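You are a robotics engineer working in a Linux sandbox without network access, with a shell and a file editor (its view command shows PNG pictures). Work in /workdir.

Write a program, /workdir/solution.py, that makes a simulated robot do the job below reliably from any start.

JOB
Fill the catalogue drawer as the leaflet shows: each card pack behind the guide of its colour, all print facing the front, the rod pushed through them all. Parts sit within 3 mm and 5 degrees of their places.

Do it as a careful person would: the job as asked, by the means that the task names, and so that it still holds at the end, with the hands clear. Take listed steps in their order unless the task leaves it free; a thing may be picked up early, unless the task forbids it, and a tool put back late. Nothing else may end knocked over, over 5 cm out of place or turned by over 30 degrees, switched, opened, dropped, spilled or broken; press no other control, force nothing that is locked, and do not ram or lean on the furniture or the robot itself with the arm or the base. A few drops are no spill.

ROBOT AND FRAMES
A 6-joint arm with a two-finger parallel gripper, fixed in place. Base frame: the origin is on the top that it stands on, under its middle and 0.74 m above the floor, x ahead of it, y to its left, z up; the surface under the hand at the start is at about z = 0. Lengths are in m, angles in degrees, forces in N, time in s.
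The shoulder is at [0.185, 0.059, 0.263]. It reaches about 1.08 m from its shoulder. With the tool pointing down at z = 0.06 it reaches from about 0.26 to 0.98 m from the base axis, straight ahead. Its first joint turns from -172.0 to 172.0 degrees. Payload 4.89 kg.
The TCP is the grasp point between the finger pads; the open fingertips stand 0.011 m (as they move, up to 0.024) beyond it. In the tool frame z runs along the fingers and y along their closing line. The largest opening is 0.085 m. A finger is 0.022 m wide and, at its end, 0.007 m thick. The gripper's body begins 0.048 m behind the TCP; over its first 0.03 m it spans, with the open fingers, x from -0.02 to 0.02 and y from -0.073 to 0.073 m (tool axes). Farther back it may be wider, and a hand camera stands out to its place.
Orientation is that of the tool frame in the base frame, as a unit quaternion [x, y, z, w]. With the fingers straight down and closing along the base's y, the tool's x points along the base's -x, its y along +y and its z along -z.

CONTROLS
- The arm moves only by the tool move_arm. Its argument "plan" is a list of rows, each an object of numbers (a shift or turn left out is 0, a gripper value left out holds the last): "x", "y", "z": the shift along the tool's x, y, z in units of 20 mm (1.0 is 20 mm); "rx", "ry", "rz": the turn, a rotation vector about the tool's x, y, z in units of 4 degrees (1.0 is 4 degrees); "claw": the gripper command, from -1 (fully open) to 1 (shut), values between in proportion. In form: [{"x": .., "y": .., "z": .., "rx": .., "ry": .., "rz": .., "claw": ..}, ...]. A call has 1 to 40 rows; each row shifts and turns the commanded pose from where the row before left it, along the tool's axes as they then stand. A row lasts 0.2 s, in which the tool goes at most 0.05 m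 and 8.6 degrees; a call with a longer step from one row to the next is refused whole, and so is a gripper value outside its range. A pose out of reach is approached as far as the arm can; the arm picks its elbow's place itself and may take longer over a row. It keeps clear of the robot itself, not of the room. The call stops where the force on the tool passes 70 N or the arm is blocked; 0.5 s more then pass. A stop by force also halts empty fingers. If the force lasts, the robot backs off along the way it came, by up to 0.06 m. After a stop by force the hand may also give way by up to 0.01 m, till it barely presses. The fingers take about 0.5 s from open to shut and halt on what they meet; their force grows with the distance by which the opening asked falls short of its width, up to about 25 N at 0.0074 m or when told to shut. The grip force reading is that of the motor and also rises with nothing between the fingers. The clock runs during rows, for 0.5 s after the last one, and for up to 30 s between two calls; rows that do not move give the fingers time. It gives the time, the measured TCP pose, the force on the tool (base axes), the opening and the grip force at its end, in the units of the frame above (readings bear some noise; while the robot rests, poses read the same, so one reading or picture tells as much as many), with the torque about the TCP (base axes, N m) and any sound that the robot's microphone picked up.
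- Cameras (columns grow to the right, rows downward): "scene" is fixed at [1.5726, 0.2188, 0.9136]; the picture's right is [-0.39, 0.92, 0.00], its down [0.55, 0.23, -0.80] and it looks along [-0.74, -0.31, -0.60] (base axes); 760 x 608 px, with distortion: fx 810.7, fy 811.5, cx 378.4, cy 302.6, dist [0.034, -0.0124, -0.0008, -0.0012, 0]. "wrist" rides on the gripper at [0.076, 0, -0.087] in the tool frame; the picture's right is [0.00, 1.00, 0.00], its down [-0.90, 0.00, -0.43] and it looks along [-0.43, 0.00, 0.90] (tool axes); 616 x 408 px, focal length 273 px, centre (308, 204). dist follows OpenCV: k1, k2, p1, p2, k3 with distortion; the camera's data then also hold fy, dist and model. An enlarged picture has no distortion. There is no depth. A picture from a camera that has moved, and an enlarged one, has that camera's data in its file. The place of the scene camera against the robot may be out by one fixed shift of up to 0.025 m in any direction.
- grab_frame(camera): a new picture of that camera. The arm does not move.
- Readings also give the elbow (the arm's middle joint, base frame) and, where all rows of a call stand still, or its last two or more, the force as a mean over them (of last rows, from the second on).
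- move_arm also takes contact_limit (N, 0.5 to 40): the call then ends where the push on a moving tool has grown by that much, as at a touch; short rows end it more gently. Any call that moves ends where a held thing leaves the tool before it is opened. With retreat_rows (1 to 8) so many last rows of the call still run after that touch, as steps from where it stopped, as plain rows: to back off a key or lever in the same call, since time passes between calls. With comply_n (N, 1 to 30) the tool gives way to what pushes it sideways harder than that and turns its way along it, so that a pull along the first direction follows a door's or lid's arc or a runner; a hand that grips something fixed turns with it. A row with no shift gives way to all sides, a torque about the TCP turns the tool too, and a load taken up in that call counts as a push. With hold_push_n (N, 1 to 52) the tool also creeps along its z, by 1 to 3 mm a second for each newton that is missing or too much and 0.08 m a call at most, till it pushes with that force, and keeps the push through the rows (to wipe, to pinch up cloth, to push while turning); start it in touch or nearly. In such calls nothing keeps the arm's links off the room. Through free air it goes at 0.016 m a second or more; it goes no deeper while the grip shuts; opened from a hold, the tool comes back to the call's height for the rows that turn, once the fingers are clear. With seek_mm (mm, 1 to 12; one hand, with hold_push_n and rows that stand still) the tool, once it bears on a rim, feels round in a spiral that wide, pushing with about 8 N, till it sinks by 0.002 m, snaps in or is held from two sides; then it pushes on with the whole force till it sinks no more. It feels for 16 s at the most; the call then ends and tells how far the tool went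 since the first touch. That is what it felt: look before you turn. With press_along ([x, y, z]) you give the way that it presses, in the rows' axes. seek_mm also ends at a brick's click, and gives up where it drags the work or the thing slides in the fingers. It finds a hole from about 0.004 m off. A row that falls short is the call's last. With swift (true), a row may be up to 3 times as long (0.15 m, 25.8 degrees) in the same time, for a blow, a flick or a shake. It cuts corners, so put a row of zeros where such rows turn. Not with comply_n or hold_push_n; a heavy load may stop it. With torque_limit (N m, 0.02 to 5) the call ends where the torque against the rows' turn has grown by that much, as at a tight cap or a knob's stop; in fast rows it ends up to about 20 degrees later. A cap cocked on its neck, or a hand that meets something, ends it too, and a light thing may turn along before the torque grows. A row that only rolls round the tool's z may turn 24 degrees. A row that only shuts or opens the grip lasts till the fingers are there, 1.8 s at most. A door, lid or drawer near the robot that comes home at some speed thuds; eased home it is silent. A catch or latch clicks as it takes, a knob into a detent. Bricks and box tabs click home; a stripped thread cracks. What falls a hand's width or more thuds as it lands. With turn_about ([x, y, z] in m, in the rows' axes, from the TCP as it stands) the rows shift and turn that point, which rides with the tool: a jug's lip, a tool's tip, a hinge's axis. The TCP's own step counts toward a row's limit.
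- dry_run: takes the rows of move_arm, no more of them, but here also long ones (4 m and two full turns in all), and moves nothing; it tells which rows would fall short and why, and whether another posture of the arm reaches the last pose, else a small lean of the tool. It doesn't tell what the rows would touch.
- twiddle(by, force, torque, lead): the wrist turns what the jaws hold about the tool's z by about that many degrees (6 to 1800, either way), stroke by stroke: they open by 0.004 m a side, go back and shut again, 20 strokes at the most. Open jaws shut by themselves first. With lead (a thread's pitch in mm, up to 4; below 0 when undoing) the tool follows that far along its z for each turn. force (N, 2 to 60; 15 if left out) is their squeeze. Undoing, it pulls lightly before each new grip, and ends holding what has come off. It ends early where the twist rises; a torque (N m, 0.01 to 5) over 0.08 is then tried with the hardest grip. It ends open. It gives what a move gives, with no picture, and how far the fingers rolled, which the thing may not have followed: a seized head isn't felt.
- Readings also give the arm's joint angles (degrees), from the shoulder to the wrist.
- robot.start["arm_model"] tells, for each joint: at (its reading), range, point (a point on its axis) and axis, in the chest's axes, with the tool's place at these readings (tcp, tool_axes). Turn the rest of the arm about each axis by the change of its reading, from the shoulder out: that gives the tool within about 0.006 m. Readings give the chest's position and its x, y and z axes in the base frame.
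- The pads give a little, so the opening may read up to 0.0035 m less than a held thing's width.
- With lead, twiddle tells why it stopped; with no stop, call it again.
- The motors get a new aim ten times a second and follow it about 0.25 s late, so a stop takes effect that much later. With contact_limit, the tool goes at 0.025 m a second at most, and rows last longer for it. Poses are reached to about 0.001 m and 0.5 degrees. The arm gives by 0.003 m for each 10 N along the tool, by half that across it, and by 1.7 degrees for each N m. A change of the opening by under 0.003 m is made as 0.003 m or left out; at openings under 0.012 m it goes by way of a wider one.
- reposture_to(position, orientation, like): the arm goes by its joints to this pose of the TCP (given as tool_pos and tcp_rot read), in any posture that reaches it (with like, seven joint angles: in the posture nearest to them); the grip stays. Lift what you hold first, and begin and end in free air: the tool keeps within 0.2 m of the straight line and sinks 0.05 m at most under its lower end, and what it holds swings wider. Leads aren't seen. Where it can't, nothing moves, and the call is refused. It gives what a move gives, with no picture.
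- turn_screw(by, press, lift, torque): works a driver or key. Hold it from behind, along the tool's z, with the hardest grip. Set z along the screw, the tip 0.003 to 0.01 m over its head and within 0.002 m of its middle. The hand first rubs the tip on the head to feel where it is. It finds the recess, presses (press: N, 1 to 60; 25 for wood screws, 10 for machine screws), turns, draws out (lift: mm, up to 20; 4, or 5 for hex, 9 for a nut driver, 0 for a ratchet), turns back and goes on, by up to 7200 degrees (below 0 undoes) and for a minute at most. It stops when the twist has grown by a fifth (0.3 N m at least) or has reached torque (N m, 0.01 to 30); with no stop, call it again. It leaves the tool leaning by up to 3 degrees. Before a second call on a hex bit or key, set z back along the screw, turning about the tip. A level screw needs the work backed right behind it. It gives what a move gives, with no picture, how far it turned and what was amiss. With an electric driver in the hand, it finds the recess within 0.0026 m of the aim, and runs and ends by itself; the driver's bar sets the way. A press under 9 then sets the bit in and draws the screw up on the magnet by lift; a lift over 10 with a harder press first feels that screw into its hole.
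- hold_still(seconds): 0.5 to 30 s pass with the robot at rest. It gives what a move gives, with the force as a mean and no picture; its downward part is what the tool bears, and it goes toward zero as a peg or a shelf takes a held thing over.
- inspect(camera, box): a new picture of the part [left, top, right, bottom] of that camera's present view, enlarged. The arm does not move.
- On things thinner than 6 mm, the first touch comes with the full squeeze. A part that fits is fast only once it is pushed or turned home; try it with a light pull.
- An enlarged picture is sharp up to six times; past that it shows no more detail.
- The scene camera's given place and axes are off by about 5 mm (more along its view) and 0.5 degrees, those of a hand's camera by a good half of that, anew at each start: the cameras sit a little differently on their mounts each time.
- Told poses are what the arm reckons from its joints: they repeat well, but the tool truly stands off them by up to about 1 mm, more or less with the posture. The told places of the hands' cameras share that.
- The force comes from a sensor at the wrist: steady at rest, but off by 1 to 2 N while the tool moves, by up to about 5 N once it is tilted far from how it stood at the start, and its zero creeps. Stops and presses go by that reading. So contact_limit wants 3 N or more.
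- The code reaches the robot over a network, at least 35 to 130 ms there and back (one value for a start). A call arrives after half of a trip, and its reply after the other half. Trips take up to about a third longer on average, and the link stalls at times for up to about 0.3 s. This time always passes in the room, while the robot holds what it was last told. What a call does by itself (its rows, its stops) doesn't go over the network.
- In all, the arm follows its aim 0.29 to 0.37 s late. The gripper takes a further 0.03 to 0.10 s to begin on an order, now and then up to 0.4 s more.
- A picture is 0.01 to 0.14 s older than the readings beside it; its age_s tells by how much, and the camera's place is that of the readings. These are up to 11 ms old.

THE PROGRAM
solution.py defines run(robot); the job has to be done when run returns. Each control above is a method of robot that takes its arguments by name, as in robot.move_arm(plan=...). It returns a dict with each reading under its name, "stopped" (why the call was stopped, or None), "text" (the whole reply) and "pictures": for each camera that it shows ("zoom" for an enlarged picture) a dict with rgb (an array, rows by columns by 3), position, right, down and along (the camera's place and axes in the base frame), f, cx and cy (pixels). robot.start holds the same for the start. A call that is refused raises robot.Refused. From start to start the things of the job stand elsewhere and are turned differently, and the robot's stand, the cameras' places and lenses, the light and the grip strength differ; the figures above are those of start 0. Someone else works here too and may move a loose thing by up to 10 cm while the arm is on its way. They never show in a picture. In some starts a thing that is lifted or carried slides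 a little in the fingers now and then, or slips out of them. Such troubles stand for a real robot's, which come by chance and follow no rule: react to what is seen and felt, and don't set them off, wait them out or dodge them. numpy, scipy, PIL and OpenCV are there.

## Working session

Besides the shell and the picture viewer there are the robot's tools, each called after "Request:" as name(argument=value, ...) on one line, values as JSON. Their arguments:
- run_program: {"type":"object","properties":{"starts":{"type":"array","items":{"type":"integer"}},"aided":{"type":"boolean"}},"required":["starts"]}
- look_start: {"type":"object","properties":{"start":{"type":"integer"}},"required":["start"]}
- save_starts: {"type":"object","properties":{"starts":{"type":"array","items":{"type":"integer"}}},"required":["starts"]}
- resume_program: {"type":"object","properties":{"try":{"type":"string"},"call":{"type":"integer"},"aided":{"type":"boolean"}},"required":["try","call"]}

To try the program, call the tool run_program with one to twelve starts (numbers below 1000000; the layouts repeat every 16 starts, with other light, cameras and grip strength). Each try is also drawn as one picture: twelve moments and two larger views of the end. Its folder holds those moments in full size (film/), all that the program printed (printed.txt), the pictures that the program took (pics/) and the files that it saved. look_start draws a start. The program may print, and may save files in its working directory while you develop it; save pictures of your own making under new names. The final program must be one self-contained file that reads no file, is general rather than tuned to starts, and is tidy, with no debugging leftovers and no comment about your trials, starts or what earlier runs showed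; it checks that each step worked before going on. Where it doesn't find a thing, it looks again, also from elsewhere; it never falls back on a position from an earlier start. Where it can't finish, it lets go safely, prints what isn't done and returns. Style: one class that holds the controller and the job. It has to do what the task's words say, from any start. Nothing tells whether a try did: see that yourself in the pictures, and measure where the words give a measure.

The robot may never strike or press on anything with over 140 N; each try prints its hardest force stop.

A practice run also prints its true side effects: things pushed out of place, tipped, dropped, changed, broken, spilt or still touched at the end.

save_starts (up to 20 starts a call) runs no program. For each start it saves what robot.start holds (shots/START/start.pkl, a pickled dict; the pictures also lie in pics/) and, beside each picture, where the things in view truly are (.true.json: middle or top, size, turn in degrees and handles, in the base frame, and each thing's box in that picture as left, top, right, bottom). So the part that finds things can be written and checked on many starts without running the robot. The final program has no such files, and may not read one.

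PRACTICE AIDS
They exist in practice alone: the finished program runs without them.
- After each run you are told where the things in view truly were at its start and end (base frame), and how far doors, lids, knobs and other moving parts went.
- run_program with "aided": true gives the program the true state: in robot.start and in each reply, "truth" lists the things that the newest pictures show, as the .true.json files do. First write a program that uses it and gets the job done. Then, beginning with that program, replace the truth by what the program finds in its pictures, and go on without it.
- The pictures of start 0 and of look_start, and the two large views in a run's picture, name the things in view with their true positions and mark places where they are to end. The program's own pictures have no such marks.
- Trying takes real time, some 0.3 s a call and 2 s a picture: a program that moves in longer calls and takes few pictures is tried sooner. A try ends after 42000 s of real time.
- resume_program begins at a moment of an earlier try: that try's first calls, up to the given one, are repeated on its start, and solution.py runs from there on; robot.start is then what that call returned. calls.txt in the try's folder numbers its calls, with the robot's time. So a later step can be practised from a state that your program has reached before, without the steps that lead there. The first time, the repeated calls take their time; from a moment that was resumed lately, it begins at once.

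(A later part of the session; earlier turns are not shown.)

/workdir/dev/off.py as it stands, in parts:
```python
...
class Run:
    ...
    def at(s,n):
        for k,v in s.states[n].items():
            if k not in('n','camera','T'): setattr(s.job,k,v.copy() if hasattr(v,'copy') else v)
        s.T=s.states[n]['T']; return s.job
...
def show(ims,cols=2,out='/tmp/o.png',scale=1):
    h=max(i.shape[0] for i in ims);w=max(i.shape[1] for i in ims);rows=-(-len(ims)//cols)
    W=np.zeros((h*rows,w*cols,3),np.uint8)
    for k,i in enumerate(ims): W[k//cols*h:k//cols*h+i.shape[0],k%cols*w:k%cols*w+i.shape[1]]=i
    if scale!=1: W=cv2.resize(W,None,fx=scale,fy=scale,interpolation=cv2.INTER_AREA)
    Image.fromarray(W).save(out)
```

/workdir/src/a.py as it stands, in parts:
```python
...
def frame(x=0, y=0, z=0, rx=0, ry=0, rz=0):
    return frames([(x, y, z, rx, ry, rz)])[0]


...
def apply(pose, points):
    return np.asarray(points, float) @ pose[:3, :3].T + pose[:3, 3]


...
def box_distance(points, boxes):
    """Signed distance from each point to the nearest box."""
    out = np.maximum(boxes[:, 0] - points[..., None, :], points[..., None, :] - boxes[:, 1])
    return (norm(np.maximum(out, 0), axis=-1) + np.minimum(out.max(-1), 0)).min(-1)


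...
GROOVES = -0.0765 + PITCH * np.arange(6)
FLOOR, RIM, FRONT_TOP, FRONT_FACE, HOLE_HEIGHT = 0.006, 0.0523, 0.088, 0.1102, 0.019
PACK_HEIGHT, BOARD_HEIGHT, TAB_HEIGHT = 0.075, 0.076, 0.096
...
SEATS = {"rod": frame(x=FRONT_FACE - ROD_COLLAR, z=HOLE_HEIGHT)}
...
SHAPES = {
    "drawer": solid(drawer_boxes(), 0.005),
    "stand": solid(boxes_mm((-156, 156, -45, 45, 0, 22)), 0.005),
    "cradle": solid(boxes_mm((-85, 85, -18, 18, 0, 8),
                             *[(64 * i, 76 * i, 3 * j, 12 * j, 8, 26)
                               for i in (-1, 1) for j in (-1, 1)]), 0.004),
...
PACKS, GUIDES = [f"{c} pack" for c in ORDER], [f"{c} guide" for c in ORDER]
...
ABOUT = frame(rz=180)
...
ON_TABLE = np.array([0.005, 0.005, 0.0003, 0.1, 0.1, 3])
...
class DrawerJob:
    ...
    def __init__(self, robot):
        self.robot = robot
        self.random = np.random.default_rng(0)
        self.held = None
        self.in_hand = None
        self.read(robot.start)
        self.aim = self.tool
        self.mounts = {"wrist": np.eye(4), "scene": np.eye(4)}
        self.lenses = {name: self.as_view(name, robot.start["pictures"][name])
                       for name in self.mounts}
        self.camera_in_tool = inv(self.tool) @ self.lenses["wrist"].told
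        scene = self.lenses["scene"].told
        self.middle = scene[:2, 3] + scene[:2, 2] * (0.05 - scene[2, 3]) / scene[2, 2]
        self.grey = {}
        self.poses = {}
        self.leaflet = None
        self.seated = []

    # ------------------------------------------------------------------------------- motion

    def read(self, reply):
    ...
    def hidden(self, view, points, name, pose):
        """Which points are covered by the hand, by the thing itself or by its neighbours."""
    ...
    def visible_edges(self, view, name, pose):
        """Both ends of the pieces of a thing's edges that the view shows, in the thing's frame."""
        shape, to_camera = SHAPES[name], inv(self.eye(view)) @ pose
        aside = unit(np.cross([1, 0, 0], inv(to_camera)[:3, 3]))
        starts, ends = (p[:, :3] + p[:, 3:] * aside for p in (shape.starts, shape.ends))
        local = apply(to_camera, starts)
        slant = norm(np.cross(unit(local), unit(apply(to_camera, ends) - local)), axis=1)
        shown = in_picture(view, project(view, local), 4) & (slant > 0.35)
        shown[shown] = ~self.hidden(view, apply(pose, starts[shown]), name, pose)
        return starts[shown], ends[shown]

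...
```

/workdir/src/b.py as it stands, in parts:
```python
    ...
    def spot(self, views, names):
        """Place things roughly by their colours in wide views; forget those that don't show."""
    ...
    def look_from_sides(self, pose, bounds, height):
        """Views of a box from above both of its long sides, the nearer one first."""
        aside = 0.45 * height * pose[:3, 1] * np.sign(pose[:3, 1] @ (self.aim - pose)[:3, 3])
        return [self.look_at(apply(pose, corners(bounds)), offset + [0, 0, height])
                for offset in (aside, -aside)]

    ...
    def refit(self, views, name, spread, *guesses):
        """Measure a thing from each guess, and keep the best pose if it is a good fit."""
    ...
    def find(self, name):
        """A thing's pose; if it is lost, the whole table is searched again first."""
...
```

```bash
cd /workdir && cat src/b.py src/c.py
```

```text
    def ink(self, view, name, pose):
        """How dark the print is on the side of a pack or guide that faces -y; NaN if unseen."""
        if name in PACKS:
            across, heights = np.arange(-0.04, 0.04, 5e-4), np.arange(0.03, 0.068, 5e-4)
        else:
            across = TAB[name.split()[0]] + np.arange(-0.016, 0.016, 3e-4)
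            heights = np.arange(0.081, 0.092, 3e-4)
        depth = SHAPES[name].bounds[0, 1]
        points = apply(pose, [(x, depth, z) for z in heights for x in across])
        pixels = project(view, apply(inv(self.eye(view)), points))
        shown = in_picture(view, pixels, 1) & ~self.hidden(view, points, name, pose)
        if shown.mean() < 0.7 or unit(points[0] - self.eye(view)[:3, 3]) @ pose[:3, 1] < 0.22:
            return np.nan
        face = sample(view.rgb.max(2), pixels.reshape(len(heights), -1, 2))
        paper = cv2.morphologyEx(face, cv2.MORPH_CLOSE, np.ones((1, 13)))
        return np.percentile((1 - face / paper).ravel()[shown], 95)

    # ------------------------------------------------------------------------------- finding

    def look_at(self, points, offset, turns=range(0, 360, 15)):
        """Picture the points with the wrist camera, from about that offset to their middle."""
        eye, lens = points.mean(0) + offset, self.lenses["wrist"]
        probes = np.r_[points, (points + points.mean(0)) / 2]
        options = []
        for turn, lift in itertools.product(turns, (0, 0.06, 0.15)):
            pose = self.within_reach(frame(*eye, rz=turn) @ frame(z=lift) @ DOWN
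                                     @ frame(*-self.camera_in_tool[:3, 3]))
            if reachable(pose) and self.clearance(pose[None])[0] > 0.02:
                camera = pose @ self.camera_in_tool
                shown = in_picture(lens, project(lens, apply(inv(camera), probes)), 10)
                shown &= ~behind(apply(inv(pose), probes), self.camera_in_tool[:3, 3],
                                 hand_boxes(self.opening))
                options.append((4 * norm(camera[:3, 3] - eye) - shown.mean()
                                + 0.004 * len(sweep(self.aim, pose)), pose))
        if not options:
            raise RuntimeError("there is no place to look from")
        self.travel(min(options, key=lambda option: option[0])[1])
        return self.close_view("wrist", points, 0.025)

    def survey(self):
        """Wide views of the whole work area, taken from slightly other places each time."""
        self.rise(SURVEY_HEIGHT, 0.045)
        if not self.held:
            self.grip(0.085)
        views = []
        for x, y, turn in ((-0.27, -0.1, 200), (0.22, -0.1, 260), (0.22, 0.14, 100), (-0.2, 0.1, 110)):
            place = self.middle + [x, y] + self.random.uniform(-0.02, 0.02, 2)
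            self.travel(self.within_reach(frame(*place, SURVEY_HEIGHT, rz=turn) @ DOWN))
            views.append(self.wide_view())
        return views + [self.close_view("scene", np.array([[*self.middle, 0.05]]), 1)]

    def learn_grey(self, views):
        """Take the table's colour as the camera's grey."""
        table = np.c_[self.middle + self.random.uniform(-1, 1, (3000, 2)) * [0.4, 0.2], np.zeros(3000)]
        colours = []
        for view in views:
            pixels = project(view, apply(inv(self.eye(view)), table))
            colours.extend(sample(view.rgb, pixels[in_picture(view, pixels, 0)][None])[0])
        colours = np.array(colours)
        lit = colours[colours.sum(1) > 0.6 * np.median(colours.sum(1))]
        self.grey[views[0].camera] = np.median(lit, axis=0)

    def spot(self, views, names):
        """Place things roughly by their colours in wide views; forget those that don't show."""
        for name in names:
            others = [(self.poses[key], SHAPES[key].bounds[None] * [1, 1, 4])
                      for key in ("drawer", "stand") if key in self.poses and key != name]
            if self.leaflet is not None and name != "leaflet":
                others.append((self.leaflet @ PAGE, LEAFLET_BOXES))
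            pose, score = self.search(views, name, PATCHES[name.split()[-1]], self.middle,
                                      (0.6, 0.45), others)
            if name == "leaflet":
                self.leaflet = pose if score > 0.3 else self.leaflet
            elif score > 0.4:
                self.poses[name] = pose
            else:
                self.poses.pop(name, None)

    def calibrate(self, views, guesses, spread, play):
        """Find how a camera sits on its mount, by the drawer's edges."""
        camera, results = views[0].camera, []
        for guess in 2 * guesses:
            self.mounts[camera] = np.eye(4)
            fit = self.measure(views, "drawer", guess, spread, [play] * 3 + [0.4] * 3)
            results.append((*fit, self.mounts[camera]))
        self.poses["drawer"], match, self.mounts[camera] = max(results, key=lambda fit: fit[1])
        if match < GOOD_MATCH:
            raise RuntimeError(f"the {camera} camera doesn't show the drawer clearly")

    def get_bearings(self):
        """Find the things on the table and calibrate both cameras."""
        overview = self.survey()
        self.learn_grey(overview[:-1])
        self.learn_grey(overview[-1:])
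        self.spot(overview[:-1], ["drawer"])
        if "drawer" not in self.poses:
            raise RuntimeError("the drawer isn't to be seen")
        guess = self.poses["drawer"]
        views = [self.look_at(self.outline("drawer"), (x, y, 0.26), range(turn - 20, turn + 21, 10))
                 for x, y, turn in ((0.09, 0.09, 90), (-0.11, 0.09, 175), (-0.11, -0.08, 185),
                                    (0.06, -0.09, 255))]
        self.calibrate(views, [guess, guess @ frame(x=-0.008, rz=180)], ON_TABLE, 0.003)
        view = self.close_view("scene", self.outline("drawer"), 0.05)
        self.calibrate([view], [self.poses["drawer"]], np.zeros(6), 0.016)
        self.spot(overview, ["leaflet", "stand", "cradle", *PACKS])

    def look_from_sides(self, pose, bounds, height):
        """Views of a box from above both of its long sides, the nearer one first."""
        aside = 0.45 * height * pose[:3, 1] * np.sign(pose[:3, 1] @ (self.aim - pose)[:3, 3])
        return [self.look_at(apply(pose, corners(bounds)), offset + [0, 0, height])
                for offset in (aside, -aside)]

    def facing(self, views, name, pose):
        """The pose or its half turn, whichever has the print toward -y."""
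        front, back = (np.fmax.reduce([self.ink(view, name, side) for view in views])
                       for side in (pose, pose @ ABOUT))
        if np.isnan(front) and np.isnan(back):
            raise RuntimeError(f"neither face of the {name} is to be seen")
        return pose if np.nan_to_num(front, nan=FAINT) > np.nan_to_num(back, nan=FAINT) else pose @ ABOUT

    def refit(self, views, name, spread, *guesses):
        """Measure a thing from each guess, and keep the best pose if it is a good fit."""
        fits = [self.measure(views, name, guess, spread) for guess in guesses]
        if max(match for _, match in fits) < 0.75:
            fits += [self.measure(views, name, guess, 2 * spread) for guess in guesses]
        pose, match = max(fits, key=lambda fit: fit[1])
        if match > GOOD_MATCH:
            self.poses[name] = pose
            if name == "drawer":
                self.poses.update({part: pose @ SEATS[part] for part in self.seated})
        return match > GOOD_MATCH

    def find(self, name):
        """A thing's pose; if it is lost, the whole table is searched again first."""
        if name not in self.poses:
            views = self.survey()
            self.poses = {key: pose for key, pose in self.poses.items() if key == self.held}
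            waiting = [pack for pack in PACKS if pack not in (*self.seated, self.held)]
            self.spot(views, ["leaflet", "drawer", "stand", "cradle", *waiting])
            if "drawer" in self.poses:
                self.locate_drawer()
        if name not in self.poses:
            raise RuntimeError(f"the {name} isn't to be seen")
        return self.poses[name]

    def locate_drawer(self):
        guess = level(self.find("drawer"))
        self.poses.update({part: guess @ SEATS[part] for part in self.seated})
        views = self.look_from_sides(guess, SHAPES["drawer"].bounds, 0.26)
        if not self.refit(views, "drawer", 1.5 * ON_TABLE, guess, guess @ frame(x=-0.008) @ ABOUT):
            self.lose("drawer")
        return views

    def locate_pack(self, name):
        views = self.look_from_sides(self.find(name), SHAPES[name].bounds, 0.23)
        if not self.refit(views, name, ON_TABLE, level(self.poses[name])):
            self.lose(name)
        self.poses[name] = self.facing(views, name, self.poses[name])

    def sort_guides(self, views):
        """Tell by colour which slot of the stand each waiting guide is in; give those found."""
        names = [name for name in GUIDES if name not in self.seated]
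        slots = level(self.poses["stand"]) @ np.array(SLOTS)
        band = [(x, 0, z) for x in np.linspace(-0.06, 0.06, 13) for z in (0.06, 0.066, 0.072)]
        scores = np.array([self.coloured(views, self.colour_maps(views, name),
                                         apply_all(slots, band)).mean(1) for name in names])
        for row, slot in zip(*linear_sum_assignment(-scores)):
            self.poses[names[row]] = slots[slot]
            if scores[row, slot] < 0.1:
                del self.poses[names[row]]
        return [name for name in names if name in self.poses]

    def locate_guides(self):
        filled = SHAPES["stand"].bounds + [[0, 0, 0], [0, 0, 0.08]]
        views = self.look_from_sides(self.find("stand"), filled, 0.28)
        self.sort_guides(views)
        if not self.refit(views, "stand", 1.5 * ON_TABLE, level(self.poses["stand"])):
            self.lose("stand")
        names = self.sort_guides(views)
        for name in names:
            self.refit(views, name, IN_SLOT, self.poses[name], self.poses[name] @ ABOUT)
        for name in names:
            if TAB[name.split()[0]] == 0:
                self.poses[name] = self.facing(views, name, self.poses[name])

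    def locate_rod(self):
        self.poses.pop("rod", None)
        cradle = level(self.find("cradle"))
        views = self.look_from_sides(cradle, boxes_mm((-150, 150, -20, 20, 0, 30))[0], 0.22)
        if not self.refit(views, "cradle", ON_TABLE, cradle):
            self.lose("cradle")
        guesses = [level(self.poses["cradle"]) @ turn @ ROD_IN_CRADLE for turn in (np.eye(4), ABOUT)]
        if not self.refit(views, "rod", IN_SLOT, *guesses):
            self.lose("rod")

    # ------------------------------------------------------------------------------ handling

    def release_height(self, name, grasp):
        """How far over its seat a part is when the fingertips come down to the guide behind it."""
        if name not in PACKS[1:]:
            return 0.0
        tips = apply(grasp, [(-0.011, 0, FINGERTIP), (0.011, 0, FINGERTIP)])
        return BOARD_HEIGHT + 0.0018 - tips[:, 2].min()

    def fits_drawer(self, name, grasp):
        """Whether a part that is held like this can be set into its seat."""
        seat = self.poses["drawer"] @ SEATS[name] @ grasp
        poses = np.array([raised(seat, self.release_height(name, grasp) + z) for z in (0, 0.01, 0.11)])
        opening = THICKNESS[name] + 0.004
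        return reachable(*poses) and self.clearance(poses, [name], opening, bare=True).min() > 0.0008

    def can_take(self, name, grasp, opening):
        poses = np.array([raised(self.poses[name] @ grasp, z) for z in (0, 0.01, 0.02)])
        return reachable(*poses) and self.clearance(poses, [name], opening).min() > 0.002

    def choose_grasp(self, name):
        if name in PACKS:
            places = [(20 * abs(x), x, PACK_HEIGHT - 0.012) for x in np.linspace(-0.05, 0.05, 41)]
        else:
            places = [(cost, TAB[name.split()[0]], TAB_HEIGHT - depth)
                      for cost, depth in enumerate((0.016, 0.013, 0.01))]
        opening = THICKNESS[name] + 0.01
        options = [(cost + abs(tilt) / 15, pinch(x, z, tilt, turn))
                   for cost, x, z in places for tilt in range(-35, 36, 5) for turn in (0, 180)]
        for _, grasp in sorted(options, key=lambda option: option[0]):
            if self.can_take(name, grasp, opening) and self.fits_drawer(name, grasp):
                return grasp
        raise RuntimeError(f"there is no way to grip the {name}")

    def pick(self, name, grasp, spread):
        """Look once more from just above the thing, then close the fingers on it."""
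        self.grip(THICKNESS[name] + 0.01)
        self.travel(self.within_reach(raised(self.poses[name] @ grasp, 0.04)))
        if not self.refit([self.close_view("wrist", self.outline(name))], name, spread,
                          self.poses[name]):
            self.lose(name)
        goal = self.poses[name] @ grasp
        if not self.feel([(raised(goal, 0.02), 0.01), (goal, 0.005)]):
            self.lose(name, "is in the fingers' way")
        self.grip(0)
        if not max(THICKNESS[name] - 0.004, 0.0015) < self.opening < THICKNESS[name] + 0.002:
            self.grip(self.opening + 0.01)
            self.lose(name, "isn't between the fingers")
        self.held, self.in_hand = name, inv(grasp)

    def lift(self, height):
        start = self.aim[2, 3]
        if not (self.rise(start + min(height, 0.025), 0.008) and self.rise(start + height)):
            raise RuntimeError("the hand is held back")

    def release(self):
        self.held = None
        self.grip(self.opening + 0.004)
        self.lift(0.2 - self.aim[2, 3])

    # --------------------------------------------------------------------- packs and guides

    def over_seat(self, height, forward=0.0):
        """The tool pose that puts the held part that far above and ahead of its seat."""
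        return self.poses["drawer"] @ frame(x=forward, z=height) @ SEATS[self.held] @ inv(self.in_hand)

    def off_seat(self, name):
        return between(self.poses["drawer"] @ SEATS[name], self.poses[name])

    def foot_ends(self):
        """Where both ends of the held part's lower edge are, from the middle of its seat."""
        return apply(frame(*self.off_seat(self.held)), [(-0.065, 0, 0), (0.065, 0, 0)])

    def check_hold(self, drawer_too=True):
        """Measure how the held thing sits in the fingers, and where the drawer is."""
        part, drawer = self.outline(self.held), self.outline("drawer")
        views = [self.close_view("scene", np.r_[part, drawer]), self.close_view("wrist", part)]
        if drawer_too and not self.refit([views[0], self.close_view("wrist", drawer)], "drawer",
                                         ON_TABLE / 2, level(self.poses["drawer"])):
            self.lose("drawer")
        if not self.refit(views, self.held, IN_FINGERS, self.poses[self.held]):
            raise RuntimeError(f"the {self.held} doesn't sit in the fingers as it should")
        self.in_hand = inv(self.tool) @ self.poses[self.held]

    def lower_pack(self):
        """Pass in front of the last guide's tab, then go down between the drawer's walls."""
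        rim, end = RIM - FLOOR, self.release_height(self.held, inv(self.in_hand))
        self.feel([(self.over_seat(0.104, 0.003), 0.008), (self.over_seat(0.07, 0.003), 0.005),
                   (self.over_seat(rim + 0.004), 0.005), (self.over_seat(rim - 0.003), 0.002),
                   (self.over_seat(end + 0.001), 0.004)])
        if self.foot_ends()[:, 2].max() > end + 0.004:
            raise RuntimeError(f"the {self.held} met something on its way down")

    def enter_grooves(self, forward):
        """Line the guide up just over the grooves and try them gently; tell whether it is in."""
        rim, shift = RIM - FLOOR, forward
        for _ in range(5):
            self.feel([(self.over_seat(rim + 0.006, shift), 0.004),
                       (self.over_seat(rim + 0.002, shift), 0.002)])
            aside = self.foot_ends()[:, 1] + forward
            if abs(aside).max() < 0.0004:
                break
            shift = (shift + forward + aside.mean()) / 2
        if not self.feel([(raised(self.aim, -0.006), 0.001)], 3.5):
            return False
        self.check_hold(drawer_too=False)
        return self.foot_ends()[:, 2].max() < rim - 0.0015

    def lower_guide(self):
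        above = RIM - FLOOR + 0.006
        if not self.feel([(self.over_seat(0.09, 0.001), 0.008), (self.over_seat(above), 0.005)]):
            raise RuntimeError(f"the {self.held} met something on its way down")
        for forward in (0, 0, -0.0005, 0.0005, 0, -0.001, 0.001):
            self.check_hold()
            if self.enter_grooves(forward):
                self.feel([(self.over_seat(0.006), 0.004), (self.over_seat(0.0005), 0.002)], 5)
                if self.foot_ends()[:, 2].max() < 0.005:
                    return
            self.move(raised(self.aim, above - self.foot_ends()[:, 2].min()), 0.005)
        raise RuntimeError(f"the {self.held} doesn't go into its grooves")

    def sits_right(self, views, name):
        if not self.refit(views, name, IN_SEAT, self.poses["drawer"] @ SEATS[name]):
            return False
        seat, middle = self.poses["drawer"] @ SEATS[name], frame(*SHAPES[name].bounds.mean(0))
        off = between(seat @ middle, self.poses[name] @ middle)
        return norm(off[:3]) < 0.003 and norm(off[3:]) < 5

    def file_part(self, name):
        self.find("drawer")
        if self.held != name:
            if name in PACKS:
                self.locate_pack(name)
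            elif name not in self.poses:
                self.locate_guides()
            self.find(name)
            self.pick(name, self.choose_grasp(name), ON_TABLE / 2 if name in PACKS else IN_SLOT)
            self.lift(CARRY_HEIGHT + FLOOR)
        self.travel(self.over_seat(CARRY_HEIGHT))
        self.check_hold()
        if name in PACKS:
            self.lower_pack()
        else:
            self.lower_guide()
        self.release()
        if not self.sits_right([self.close_view(camera, self.outline("drawer"))
                                for camera in ("wrist", "scene")], name):
            self.lose(name, "doesn't sit in its place")
        self.seated.append(name)
```

```bash
cd /workdir && cat src/d.py dev/debug.py dev/off.py dev/mk.sh dev/res.py dev/lg.sh
```

```text
    # ------------------------------------------------------------------------------ the rod

    def rod_at(self, depth):
        """The rod's pose when its tip is that far behind the drawer's front face."""
        return self.poses["drawer"] @ frame(x=FRONT_FACE - depth - ROD_TIP, z=HOLE_HEIGHT)

    def rod_depth(self):
        return FRONT_FACE - apply(inv(self.poses["drawer"]) @ self.poses["rod"], (ROD_TIP, 0, 0))[0]

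    def stroke_end(self, grasp, depth):
        """How deep the rod can be brought from that depth on without a new grip."""
        depths = np.arange(depth, ROD_COLLAR - ROD_TIP, 0.002)
        poses = np.array([self.rod_at(each) @ grasp for each in depths])
        free = self.clearance(poses, ["rod"], 0.012, bare=True) > 0.005
        free &= apply(inv(self.poses["drawer"]), poses[:, :3, 3])[:, 0] > FRONT_FACE + 0.027
        return depths[max(np.argmin(free) - 1, 0)] if reachable(poses[0]) else depth

    def rod_grasp(self, places, depth, least):
        """The most upright grasp, at the first place that allows it, for a stroke that long."""
        for tilt, x in itertools.product(range(0, -41, -5), places):
            grasp = pinch(x, -0.006, tilt, 180)
            if (self.can_take("rod", grasp, 0.015) and reachable(self.rod_at(depth) @ grasp)
                    and self.stroke_end(grasp, depth) > depth + least):
                return grasp
        return None

    def first_rod_grasp(self):
        return self.rod_grasp(np.arange(0.02, -0.03, -0.008), -0.01, 0.072)

    def turn_for_rod(self):
        """The least turn of the drawer that leaves the rod room in front of it."""
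        drawer, options = self.poses["drawer"], []
        lane = [(FRONT_FACE + x, 0, HOLE_HEIGHT) for x in np.arange(0.02, 0.26, 0.01)]
        sides = SHAPES["drawer"].starts[::4, :3]
        for turn in range(-26, 27, 2):
            pose = drawer @ PIVOT @ frame(rz=turn) @ inv(PIVOT)
            strayed = between(self.drawer_home, pose)
            ahead, beside = (self.room(apply(pose, points), ["drawer", *SEATS]).min()
                             for points in (lane, sides))
            if turn == 0:
                options.append((min(ahead, 0.029) + 0.003, turn, pose))
            elif abs(strayed[5]) < 26.5 and norm(strayed[:2]) < 0.04 and beside > 0.004:
                options.append((min(ahead, 0.029) - 0.00015 * abs(turn), turn, pose))
        try:
            for _, turn, self.poses["drawer"] in sorted(options, key=lambda option: -option[0]):
                if self.first_rod_grasp() is not None:
                    return turn
            raise RuntimeError("there is no room for the rod in front of the drawer")
        finally:
            self.poses["drawer"] = drawer

    def turn_drawer(self, turn):
        """Swing the drawer's front aside by pushing on the end of its front board."""
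        side = -np.sign(turn)
        touch = frame(FRONT_FACE - 0.008, side * 0.088, FRONT_TOP - 0.018 + FINGERTIP, rz=-90) @ DOWN
        ready = self.poses["drawer"] @ frame(y=side * 0.007) @ touch
        self.grip(0)
        self.travel(raised(ready, 0.05))
        arc = [self.poses["drawer"] @ PIVOT @ frame(rz=angle) @ inv(PIVOT) @ touch
               for angle in np.linspace(0, turn, 5)]
        if self.feel([(ready, 0.008)]):
            self.feel([(pose, 0.004) for pose in arc], 25)
            self.poses["drawer"] = level(self.aim @ inv(touch))
            self.move(self.poses["drawer"] @ frame(y=side * 0.007) @ touch)
        self.lift(0.09)

    def clear_way(self):
        self.drawer_home = self.find("drawer")
        for _ in range(4):
            self.locate_drawer()
            turn = self.turn_for_rod()
            if turn == 0:
                return
            self.turn_drawer(turn)
        raise RuntimeError("there is no room for the rod in front of the drawer")

    def start_rod(self):
        """Take the rod from its cradle and bring its tip through the drawer's front."""
        if self.held != "rod":
            self.locate_rod()
            self.clear_way()
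            self.pick("rod", self.first_rod_grasp(), IN_SLOT)
            heights = np.arange(0.012, 0.05, 0.002)
            self.lift(heights[self.clearance(np.array([raised(self.aim, z) for z in heights])).argmax()])
        self.find("drawer")
        self.check_hold(drawer_too=False)
        self.travel(self.rod_at(-0.01) @ inv(self.in_hand))
        self.check_hold()
        self.stroke(-0.004)

    def stroke(self, depth):
        grasp = inv(self.in_hand)
        end = self.stroke_end(grasp, depth)
        self.feel([(self.rod_at(depth) @ grasp, 0.003), (self.rod_at(end) @ grasp, 0.003)], 8)
        if self.rod_depth() < end - 0.005:
            raise RuntimeError("the rod met something")
        self.release()

    def feed_rod(self):
        while self.rod_depth() < 0.18:
            views = self.look_from_sides(self.poses["rod"], SHAPES["rod"].bounds, 0.22)
            if not self.refit(views, "drawer", ON_TABLE / 2, level(self.poses["drawer"])):
                self.lose("drawer")
            if not self.refit(views, "rod", IN_SEAT, self.poses["rod"]):
                self.lose("rod")
            grasp = self.rod_grasp(np.arange(0.086, -0.03, -0.008), self.rod_depth(), 0.02)
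            self.pick("rod", grasp, IN_SEAT / 4)
            self.stroke(self.rod_depth())

    def push_rod_home(self):
        knob = pinch(ROD_END + 0.011, -0.008, 0, 180)
        ready = self.rod_at(self.rod_depth() - 0.007) @ knob
        self.grip(0)
        self.travel(raised(ready, 0.04))
        self.feel([(ready, 0.008)])
        self.feel([(self.rod_at(0.222) @ knob, 0.003), (self.rod_at(0.23) @ knob, 0.001)], 8)
        self.move(self.aim @ frame(x=-0.006))
        self.lift(0.15)

    # ------------------------------------------------------------------------------ the job

    def persist(self, step, *arguments):
        """Do a step; after a setback, draw back and go at it again."""
        for tries_left in range(2, -1, -1):
            try:
                return step(*arguments)
            except RuntimeError as trouble:
                if not tries_left:
                    raise
                print(f"Trying again: {trouble}.")
                self.rise(0.23)

    def run(self):
        self.persist(self.get_bearings)
        for name in PARTS:
            self.persist(self.file_part, name)
        self.start_rod()
        self.feed_rod()
        self.push_rod_home()
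        views = self.locate_drawer()
        print([name for name in SEATS if not self.sits_right(views, name)])


def run(robot):
    DrawerJob(robot).run()


# ======================= development only =======================
import time as _time, pickle as _pickle, traceback as _tb
np.set_printoptions(suppress=True, linewidth=220, precision=2)
_LOG = open('log.txt', 'w')
def P(*a): print(*a, file=_LOG, flush=True)
_NAMES = {"catalogue drawer": "drawer", "brass drawer rod": "rod", "rod cradle": "cradle", "slotted stand": "stand", "leaflet": "leaflet"}
for _c in ORDER: _NAMES[_c + " card pack"] = _c + " pack"; _NAMES[_c + " guide board"] = _c + " guide"
def MM(v): return np.round(np.asarray(v) * [1e3, 1e3, 1e3, 1, 1, 1], 2)
class Spy:
    def __init__(s, r): s.r = r; s.start = r.start; s.Refused = r.Refused; s.T = {}; s.n = 0; s.clock = 0; s.take(r.start)
    def take(s, d):
        for t in d.get('truth', None) or []:
            if t['name'] in _NAMES: s.T[_NAMES[t['name']]] = t
        s.clock = d.get('clock', s.clock)
    def __getattr__(s, k):
        def f(**kw):
            s.n += 1
            d = getattr(s.r, k)(**kw); s.take(d); s.last = d
            if k == 'move_arm':
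                extra = {a: b for a, b in d.items() if 'sound' in a or 'heard' in a}
                P(f"  #{s.n} t={s.clock:.0f} move {len(kw['plan'])} {({a: b for a, b in kw.items() if a != 'plan'} or '')} p={np.round(np.array(d['tool_pos'])*1e3,1)} w={d['gripper_width']*1e3:.1f} F={d['wrist_force']} M={d['moment']}", d['stopped'] or '', extra or '')
            return d
        return f
class Dev(DrawerJob):
    def __init__(s, robot):
        s.states = []
        spy = Spy(robot)
        if len(robot.start.get('pictures', {})) < 2:
            spy.start = dict(robot.start, pictures={c: robot.grab_frame(camera=c)['pictures'][c] for c in ('scene', 'wrist')})
            if 'tool_pos' not in spy.start: spy.start = dict(robot.hold_still(seconds=0.5), pictures=spy.start['pictures'])
        super().__init__(spy)
        if 'RESUME' in globals():
            import base64
            for k, v in _pickle.loads(base64.b64decode(RESUME)).items():
                if k == 'T': spy.T = v
                elif k not in ('n', 'camera', 'tool', 'opening'): setattr(s, k, v)
    def err(s, name, pose):
        t = s.robot.T.get(name)
        if t is None: return ''
        c = apply(pose, SHAPES[name].bounds.mean(0) * [0, 0, 1]) if name != 'leaflet' else pose[:3, 3] + [0, 0, .133]
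        return f"ERR {np.round((c - t['centre']) * 1e3, 1)} yaw {(heading(pose) - t['yaw'] + 180) % 360 - 180:.1f} tilt {t.get('tilt')}"
    def state(s):
        return dict(mounts=dict(s.mounts), poses=dict(s.poses), leaflet=s.leaflet, grey=dict(s.grey), seated=list(s.seated), held=s.held, in_hand=s.in_hand, tool=s.tool, opening=s.opening, middle=s.middle, aim=s.aim)
    def as_view(s, camera, picture):
        v = super().as_view(camera, picture); v.n = s.robot.n
        if hasattr(s, 'seated'):
            s.states.append(dict(s.state(), n=v.n, camera=camera, T=dict(s.robot.T)))
            _pickle.dump(s.states, open('states.pkl', 'wb'))
        return v
    def measure(s, views, name, guess, *a, **k):
        t = _time.process_time(); pose, match = super().measure(views, name, guess, *a, **k)
        P(f"measure {name} pics {[v.n for v in views]} match {match:.2f} moved {MM(between(guess, pose))} {s.err(name, pose)} cpu {_time.process_time() - t:.1f}")
        return pose, match
    def search(s, views, name, *a, **k):
        t = _time.process_time(); pose, score = super().search(views, name, *a, **k)
        P(f"search {name} score {score:.2f} at {pose[:3, 3] * 1e3} {s.err(name, pose)} cpu {_time.process_time() - t:.1f}")
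        return pose, score
    def calibrate(s, views, *a):
        t = _time.process_time(); m = super().calibrate(views, *a)
        P(f"calibrate {views[0].camera} pics {[v.n for v in views]} mount {MM(between(np.eye(4), s.mounts[views[0].camera]))} {s.err('drawer', s.poses['drawer'])} cpu {_time.process_time() - t:.1f}")
        return m
    def facing(s, views, name, pose):
        inks = [[round(float(s.ink(v, name, p)), 2) for v in views] for p in (pose, pose @ ABOUT)]
        P('ink', name, inks)
        pose = super().facing(views, name, pose); P('facing', name, s.err(name, pose)); return pose
    def check_hold(s, *a, **k):
        r = super().check_hold(*a, **k)
        P('HOLD', s.held, 'tool in part', MM(between(DOWN if s.in_hand[0, 0] > 0 else ABOUT @ DOWN, inv(s.in_hand))), 'vs seat', MM(between(s.poses['drawer'] @ SEATS[s.held], s.poses[s.held])))
        return r
    def feel(s, *a, **k):
        r = super().feel(*a, **k)
        if s.held: P('    feel', r, 'vs seat', MM(between(s.poses['drawer'] @ SEATS[s.held], s.poses[s.held])))
        return r
    def sits_right(s, views, name):
        r = super().sits_right(views, name)
        m = frame(*SHAPES[name].bounds.mean(0))
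        P('SITS', name, r, MM(between(s.poses['drawer'] @ SEATS[name] @ m, s.poses[name] @ m)) if name in s.poses else '')
        return r
    def choose_grasp(s, name):
        g = super().choose_grasp(name)
        if g is not None: P('GRASP', name, apply(g, (0, 0, FINGERTIP)) * 1e3, 'tilt', np.degrees(np.arcsin(g[0, 2])).round(), 'dir', np.sign(g[0, 0]))
        return g
def _trace(k):
    def f(s, *a, **kw):
        P(f"> {k} {[x for x in a if isinstance(x, (str, float, int))]} (after call {s.robot.n})")
        try: r = getattr(DrawerJob, k)(s, *a, **kw)
        except Exception as e: P(f"! {k}: {e!r}"); raise
        if isinstance(r, (bool, np.bool_, float)): P(f"< {k} {r}")
        return r
    setattr(Dev, k, f)
for _k in "survey get_bearings locate locate_pack locate_guides locate_rod pick file_part lower_pack lower_guide release let_go in_place clear_way thread_rod nudge set_aside stand_up turn_drawer enter_grooves start_rod stroke feed_rod push_rod_home locate_drawer".split():
    if hasattr(DrawerJob, _k): _trace(_k)
def run(robot):
    job = Dev(robot)
    try: experiment(job)
    except Exception: P(_tb.format_exc()); print(_tb.format_exc()[-100:])
    print('clock', job.robot.clock, 'calls', job.robot.n, 'pics', len(job.states))
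def experiment(job): job.run()
import sys,os,glob,json,pickle,numpy as np,cv2,importlib.util
os.system('cd /workdir; cat src/[a-z].py > src/main.py')
sys.path[:0]=['/workdir/src','/workdir/dev']
from main import *
import main
from PIL import Image
from truth import layout
np.set_printoptions(suppress=True,linewidth=220,precision=2)
NAMES = {"catalogue drawer": "drawer", "brass drawer rod": "rod", "rod cradle": "cradle", "slotted stand": "stand", "leaflet": "leaflet"}
for _c in ORDER: NAMES[_c + " card pack"] = _c + " pack"; NAMES[_c + " guide board"] = _c + " guide"
def MM(v): return np.round(np.asarray(v) * [1e3, 1e3, 1e3, 1, 1, 1], 2)
def tpose(name,t):
    p=frame(*t['centre'],rz=t['yaw'])
    if name=='leaflet' or name in('drawer','stand','cradle') or ('pack' in name and t['centre'][2]<0.04): p[2,3]=0; return p
    return p@frame(z=-SHAPES[name].bounds.mean(0)[2])
def true_poses(s): return {NAMES[n]:tpose(NAMES[n],t) for n,t in layout(s).items() if n in NAMES}
def pic(f):
    c=json.load(open(f[:-4]+'.json')); c['rgb']=np.array(Image.open(f).convert('RGB')); return c
class Run:
    def __init__(s,d):
        s.d=d=glob.glob(f'/workdir/runs/{d}')[0]; s.start=int(d.split('start')[-1].split('_')[0])
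        s.states={st['n']:st for st in pickle.load(open(d+'/states.pkl','rb'))}
        s.job=j=DrawerJob.__new__(DrawerJob); j.random=np.random.default_rng(0)
        s.at(min(s.states))
        j.lenses={c:j.as_view(c,pic(f'{d}/pics/000_{c}.png')) for c in('wrist','scene')}
        s.true=true_poses(s.start)
    def at(s,n):
        for k,v in s.states[n].items():
            if k not in('n','camera','T'): setattr(s.job,k,v.copy() if hasattr(v,'copy') else v)
        s.T=s.states[n]['T']; return s.job
    def file(s,n):
        fs=sorted(glob.glob(f'{s.d}/pics/*.png'),key=lambda f:int(os.path.basename(f).split('_')[0]))
        return fs[len(fs)-len(s.states)+sorted(s.states).index(n)]
    def view(s,n):
        j=s.job; keep=j.tool,j.opening; st=s.states[n]; j.tool,j.opening=st['tool'],st['opening']
        p=pic(s.file(n)); v=j.as_view(st['camera'],p); v.raw=p['rgb']; v.n=n; j.tool,j.opening=keep
        if st['camera']=='wrist': j.camera_in_tool=inv(st['tool'])@v.told
        return v
    def views(s,*ns): return [s.view(n) for n in ns]
def overlay(j,v,items=()):
    im=np.ascontiguousarray(v.raw.copy())
    for name,pose in items:
        a,b=j.visible_edges(v,name,pose)
        for p in project(v,apply(inv(j.eye(v))@pose,a)): cv2.circle(im,tuple(int(x) for x in np.round(p*16)),14,(0,255,255),-1,cv2.LINE_AA,4)
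    return im
def show(ims,cols=2,out='/tmp/o.png',scale=1):
    h=max(i.shape[0] for i in ims);w=max(i.shape[1] for i in ims);rows=-(-len(ims)//cols)
    W=np.zeros((h*rows,w*cols,3),np.uint8)
    for k,i in enumerate(ims): W[k//cols*h:k//cols*h+i.shape[0],k%cols*w:k%cols*w+i.shape[1]]=i
    if scale!=1: W=cv2.resize(W,None,fx=scale,fy=scale,interpolation=cv2.INTER_AREA)
    Image.fromarray(W).save(out)
#!/bin/sh
# mk.sh [experiment file]: dev build of solution.py
cd /workdir; cat src/[a-z].py > src/main.py; cat src/main.py dev/debug.py $1 > solution.py; python3 -m py_compile solution.py
# res.py run call : append the state at that picture call to solution.py
import sys,pickle,base64
st=[s for s in pickle.load(open(f'/workdir/runs/{sys.argv[1]}/states.pkl','rb')) if s['n']==int(sys.argv[2])][0]
open('/workdir/solution.py','a').write(f"\nRESUME={base64.b64encode(pickle.dumps(st))!r}\n")
#!/bin/sh
# lg.sh RUN 'from regex' 'to regex' : compact log
sed -n "/$2/,/${3:-ZZZZ}/p" /workdir/runs/$1/log.txt | sed 's/ cpu.*//; s/{.contact_limit.: /{/; s/  */ /g; s/\[ /[/g; s/the force on the tool changed.*//; s/ M=\[[^]]*\]//; s/measure //; s/ pics / /' | cut -c1-150
```

View /workdir/start0/pics/000_scene.png

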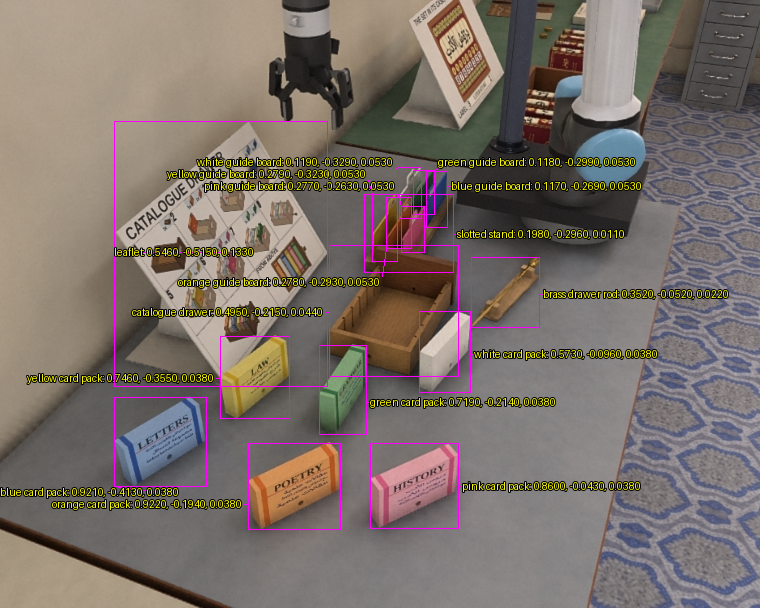

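```bash
cd /workdir && cat dev/truth.py && cat dev/x1.py dev/x2.py dev/x3.py; cat /tmp/t.py /tmp/t3.py; ls runs/013_start9 runs/013_start9/pics | head -40; nproc; free -g
```

```text
import json,numpy as np
def U(a): return np.array([np.cos(np.radians(a)),np.sin(np.radians(a))])
def layout(s):
    T={}
    for c in ('scene','wrist'):
        for t in json.load(open(f'/workdir/shots/{s%16}/pics/000_{c}.true.json'))['things']: T[t['name']]=t
    if 'slotted stand' not in T:
        g=[t for n,t in T.items() if 'guide' in n]; c=np.mean([t['centre'] for t in g],0)
        T['slotted stand']=dict(centre=[c[0],c[1],0.011],yaw=g[0]['yaw'],size=[.312,.09,.022])
    if 'rod cradle' not in T:
        r=T['brass drawer rod']; c=np.array(r['centre'][:2])+0.02*U(r['yaw'])
        T['rod cradle']=dict(centre=[c[0],c[1],0.013],yaw=r['yaw'],size=[.17,.036,.026])
    return T
def experiment(job):
    job.get_bearings()
    P(job.locate_guides())
    job.locate_rod()
    for n in ("blue pack","white pack"): job.locate_pack(n)
def experiment(job):
    job.get_bearings()
    job.locate_guides()
    for c in ORDER:
        n=c+" pack"
        job.locate_pack(n); g=job.choose_grasp(n); P('GRASP',apply(g,(0,0,FINGERTIP))*1e3,g[:3,2],g[0,0])
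        job.pick(n,g,0.024,ON_TABLE/2); job.lower_pack(); P('PLACED',n,MM(job.in_place(n)))
        n=c+" guide"
        g=job.choose_grasp(n); P('GRASP',apply(g,(0,0,FINGERTIP))*1e3,g[:3,2],g[0,0])
        job.pick(n,g,0.003,IN_SLOT); job.lower_guide(); P('PLACED',n,MM(job.in_place(n)))
def experiment(job):
    r=job.robot.r
    goal=frame(0.5,-0.3,0.2,rz=90)@DOWN
    job.aim=job.tool; job.move(frame(0.45,-0.3,0.33,rz=90)@DOWN); job.aim=frame(0.45,-0.3,0.33,rz=90)@DOWN; job.move(goal); cmd=goal
    def step(tag,n=1,**k):
        nonlocal cmd
        row={a:v/(4 if a[0]=='r' else 20) for a,v in k.items()}
        d=r.move_arm(plan=[row]*n); job.read(d)
        for _ in range(n): cmd=cmd@frame(**{a:v/(1 if a[0]=='r' else 1000) for a,v in k.items()})
        P('S',tag,MM(between(goal,cmd))[:3].round(1),MM(between(cmd,job.tool)).round(1),np.array(d['joint angles'])[[0,1,3,4,5,6]])
    for i in range(2): step('0',x=0)
    for i in range(10): step('y',y=0.2)
    for i in range(6): step('-y',y=-0.2)
    for i in range(12): step('z',z=0.3)
    for i in range(2): step('0',5,x=0)
    for i in range(6): step('z1',3,z=1)
    for i in range(5): step('z.2',10,z=.2)
import sys,time; sys.path.insert(0,'/workdir/dev')
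from off import *
r=Run('007_start0'); j=r.at(16)
for s in range(16):
    T=true_poses(s); j.leaflet=T.pop('leaflet',None); j.poses=T; out=[]; t=time.time()
    for c in ORDER:
        for n in (c+' pack',c+' guide'):
            try:
                g=j.choose_grasp(n); tip=apply(g,(0,0,FINGERTIP)); tl=np.degrees(np.arcsin(g[0,2]))
                if 'pack' in n or abs(tl)>1: out.append(f"{n[:2]}{n.split()[1][0]} {tip[0]*1e3:.0f}/{tl:.0f}")
            except RuntimeError: out.append(n.upper()+' NONE')
            j.poses[n]=j.poses['drawer']@SEATS[n]
    print(s,out,round(time.time()-t,1))
import sys,time; sys.path.insert(0,'/workdir/dev')
from off import *
r=Run('007_start0'); j=r.at(16)
for s in range(16):
    T=true_poses(s); j.leaflet=T.pop('leaflet',None); j.poses=T; t=time.time(); j.held=None
    for n in PARTS: T.pop(n)
    j.drawer_home=T['drawer']
    try:
        turn=j.turn_for_rod(); T['drawer']=T['drawer']@PIVOT@frame(rz=turn)@inv(PIVOT); g=j.first_rod_grasp()
        rod=SHAPES['rod'].starts
        room=min(np.min(j.room(apply(j.rod_at(d),rod[:,:3]),['drawer','rod'])-abs(rod[:,3])) for d in np.arange(-.01,.2,.02))
        j.held='rod'; j.in_hand=inv(g); j.opening=.005; j.aim=T['rod']@g
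        hs=np.arange(0.012,0.05,0.002); h=hs[j.clearance(np.array([raised(j.aim,z) for z in hs])).argmax()]; j.aim=raised(j.aim,h)
        path=j.route(j.rod_at(-.01)@g); pp=np.concatenate([sweep(a,b,.003) for a,b in zip([j.aim,*path],path)])
        print(s,turn,'room %.0f'%(room*1e3),apply(g,(0,0,FINGERTIP))[0].round(3),np.degrees(np.arcsin(g[0,2])).round(),'end',j.stroke_end(g,-.01).round(3),'lift',h.round(3),'path gap %.1f'%(j.clearance(pp).min()*1e3),len(path),round(time.time()-t,1))
    except RuntimeError as e: print(s,e)
runs/013_start9:
calls.txt
film
film.png
log.txt
pics
printed.txt
solution.py
states.pkl

runs/013_start9/pics:
000_scene.json
000_scene.png
000_wrist.json
000_wrist.png
004_wrist.json
004_wrist.png
007_wrist.json
007_wrist.png
010_wrist.json
010_wrist.png
012_wrist.json
012_wrist.png
013_zoom.json
013_zoom.png
016_zoom.json
016_zoom.png
018_zoom.json
018_zoom.png
020_zoom.json
020_zoom.png
023_zoom.json
023_zoom.png
024_zoom.json
024_zoom.png
027_zoom.json
027_zoom.png
030_zoom.json
030_zoom.png
033_zoom.json
2
               total        used        free      shared  buff/cache   available
Mem:               3           0           3           0           0           3
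Swap:              0           0           0
```

```bash
cd /workdir && python3 - <<'E'
import re
a=open('src/a.py').read()
a=a.replace("FLOOR, RIM, FRONT_TOP, FRONT_FACE, HOLE_HEIGHT = 0.006,","FLOOR, RIM, FRONT_TOP, FRONT_FACE, HOLE_HEIGHT = 0.0065,")
a=a.replace("""        shown[shown] = ~self.hidden(view, apply(pose, starts[shown]), name, pose)
""","""        if name in GUIDES:
            # On a thin board, inner edges are easily taken for its outline: leave them out.
            shown &= box_distance(apply(inv(to_camera), 1.002 * local), shape.boxes) > 0
        shown[shown] = ~self.hidden(view, apply(pose, starts[shown]), name, pose)
""")
a=a.replace("""        self.seated = []

    # ---""","""        self.seated = []
        self.drawer_home = None

    # ---""")
open('src/a.py','w').write(a)
b=open('src/b.py').read()
b=b.replace("""        self.spot(overview, ["leaflet", "stand", "cradle", *PACKS])
""","""        self.drawer_home = self.poses["drawer"]
        self.spot(overview, ["leaflet", "stand", "cradle", *PACKS])
""")
b=b.replace("""        self.poses.update({part: guess @ SEATS[part] for part in self.seated})
        views = self.look_from_sides(guess, SHAPES["drawer"].bounds, 0.26)
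        if not self.refit(views, "drawer", 1.5 * ON_TABLE, guess, guess @ frame(x=-0.008) @ ABOUT):""",
"""        if guess[:3, 0] @ self.drawer_home[:3, 0] < 0:
            guess = self.poses["drawer"] = guess @ frame(x=-0.008) @ ABOUT
        self.poses.update({part: guess @ SEATS[part] for part in self.seated})
        views = self.look_from_sides(guess, SHAPES["drawer"].bounds, 0.26)
        if not self.refit(views, "drawer", 1.5 * ON_TABLE, guess):""")
open('src/b.py','w').write(b)
d=open('src/d.py').read()
d=d.replace("""        self.drawer_home = self.find("drawer")
""","")
open('src/d.py','w').write(d)
g=open('dev/debug.py').read()
g=g.replace("middle=s.middle, aim=s.aim)","middle=s.middle, aim=s.aim, drawer_home=s.drawer_home)")
g=g.replace("if hasattr(s, 'seated'):","if hasattr(s, 'drawer_home'):")
open('dev/debug.py','w').write(g)
E
cat > /tmp/t4.py <<'E'
import sys,time; sys.path.insert(0,'/workdir/dev')
from off import *
ims=[]
for d in ['006_start6','007_start0','011_start8','013_start9']:
    r=Run(d); ns=sorted(r.states); print(d,ns[:12])
    j=r.at(ns[min(11,len(ns)-1)]); vs=r.views(*ns[:5])
    for v in vs:
        V=(v.rgb/j.grey[v.camera]).max(2)
        ims.append(cv2.resize(cv2.applyColorMap(np.clip((V-0.8)/1.4*255,0,255).astype(np.uint8),cv2.COLORMAP_JET)[...,::-1],(308,204)))
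show(ims,5)
E
python3 /tmp/t4.py
```

```text
Traceback (most recent call last):
  File "/tmp/t4.py", line 5, in <module>
    r=Run(d); ns=sorted(r.states); print(d,ns[:12])
  File "/workdir/dev/off.py", line 22, in __init__
    s.states={st['n']:st for st in pickle.load(open(d+'/states.pkl','rb'))}
                                               ~~~~^^^^^^^^^^^^^^^^^^^^^^
FileNotFoundError: [Errno 2] No such file or directory: '/workdir/runs/006_start6/states.pkl'
```

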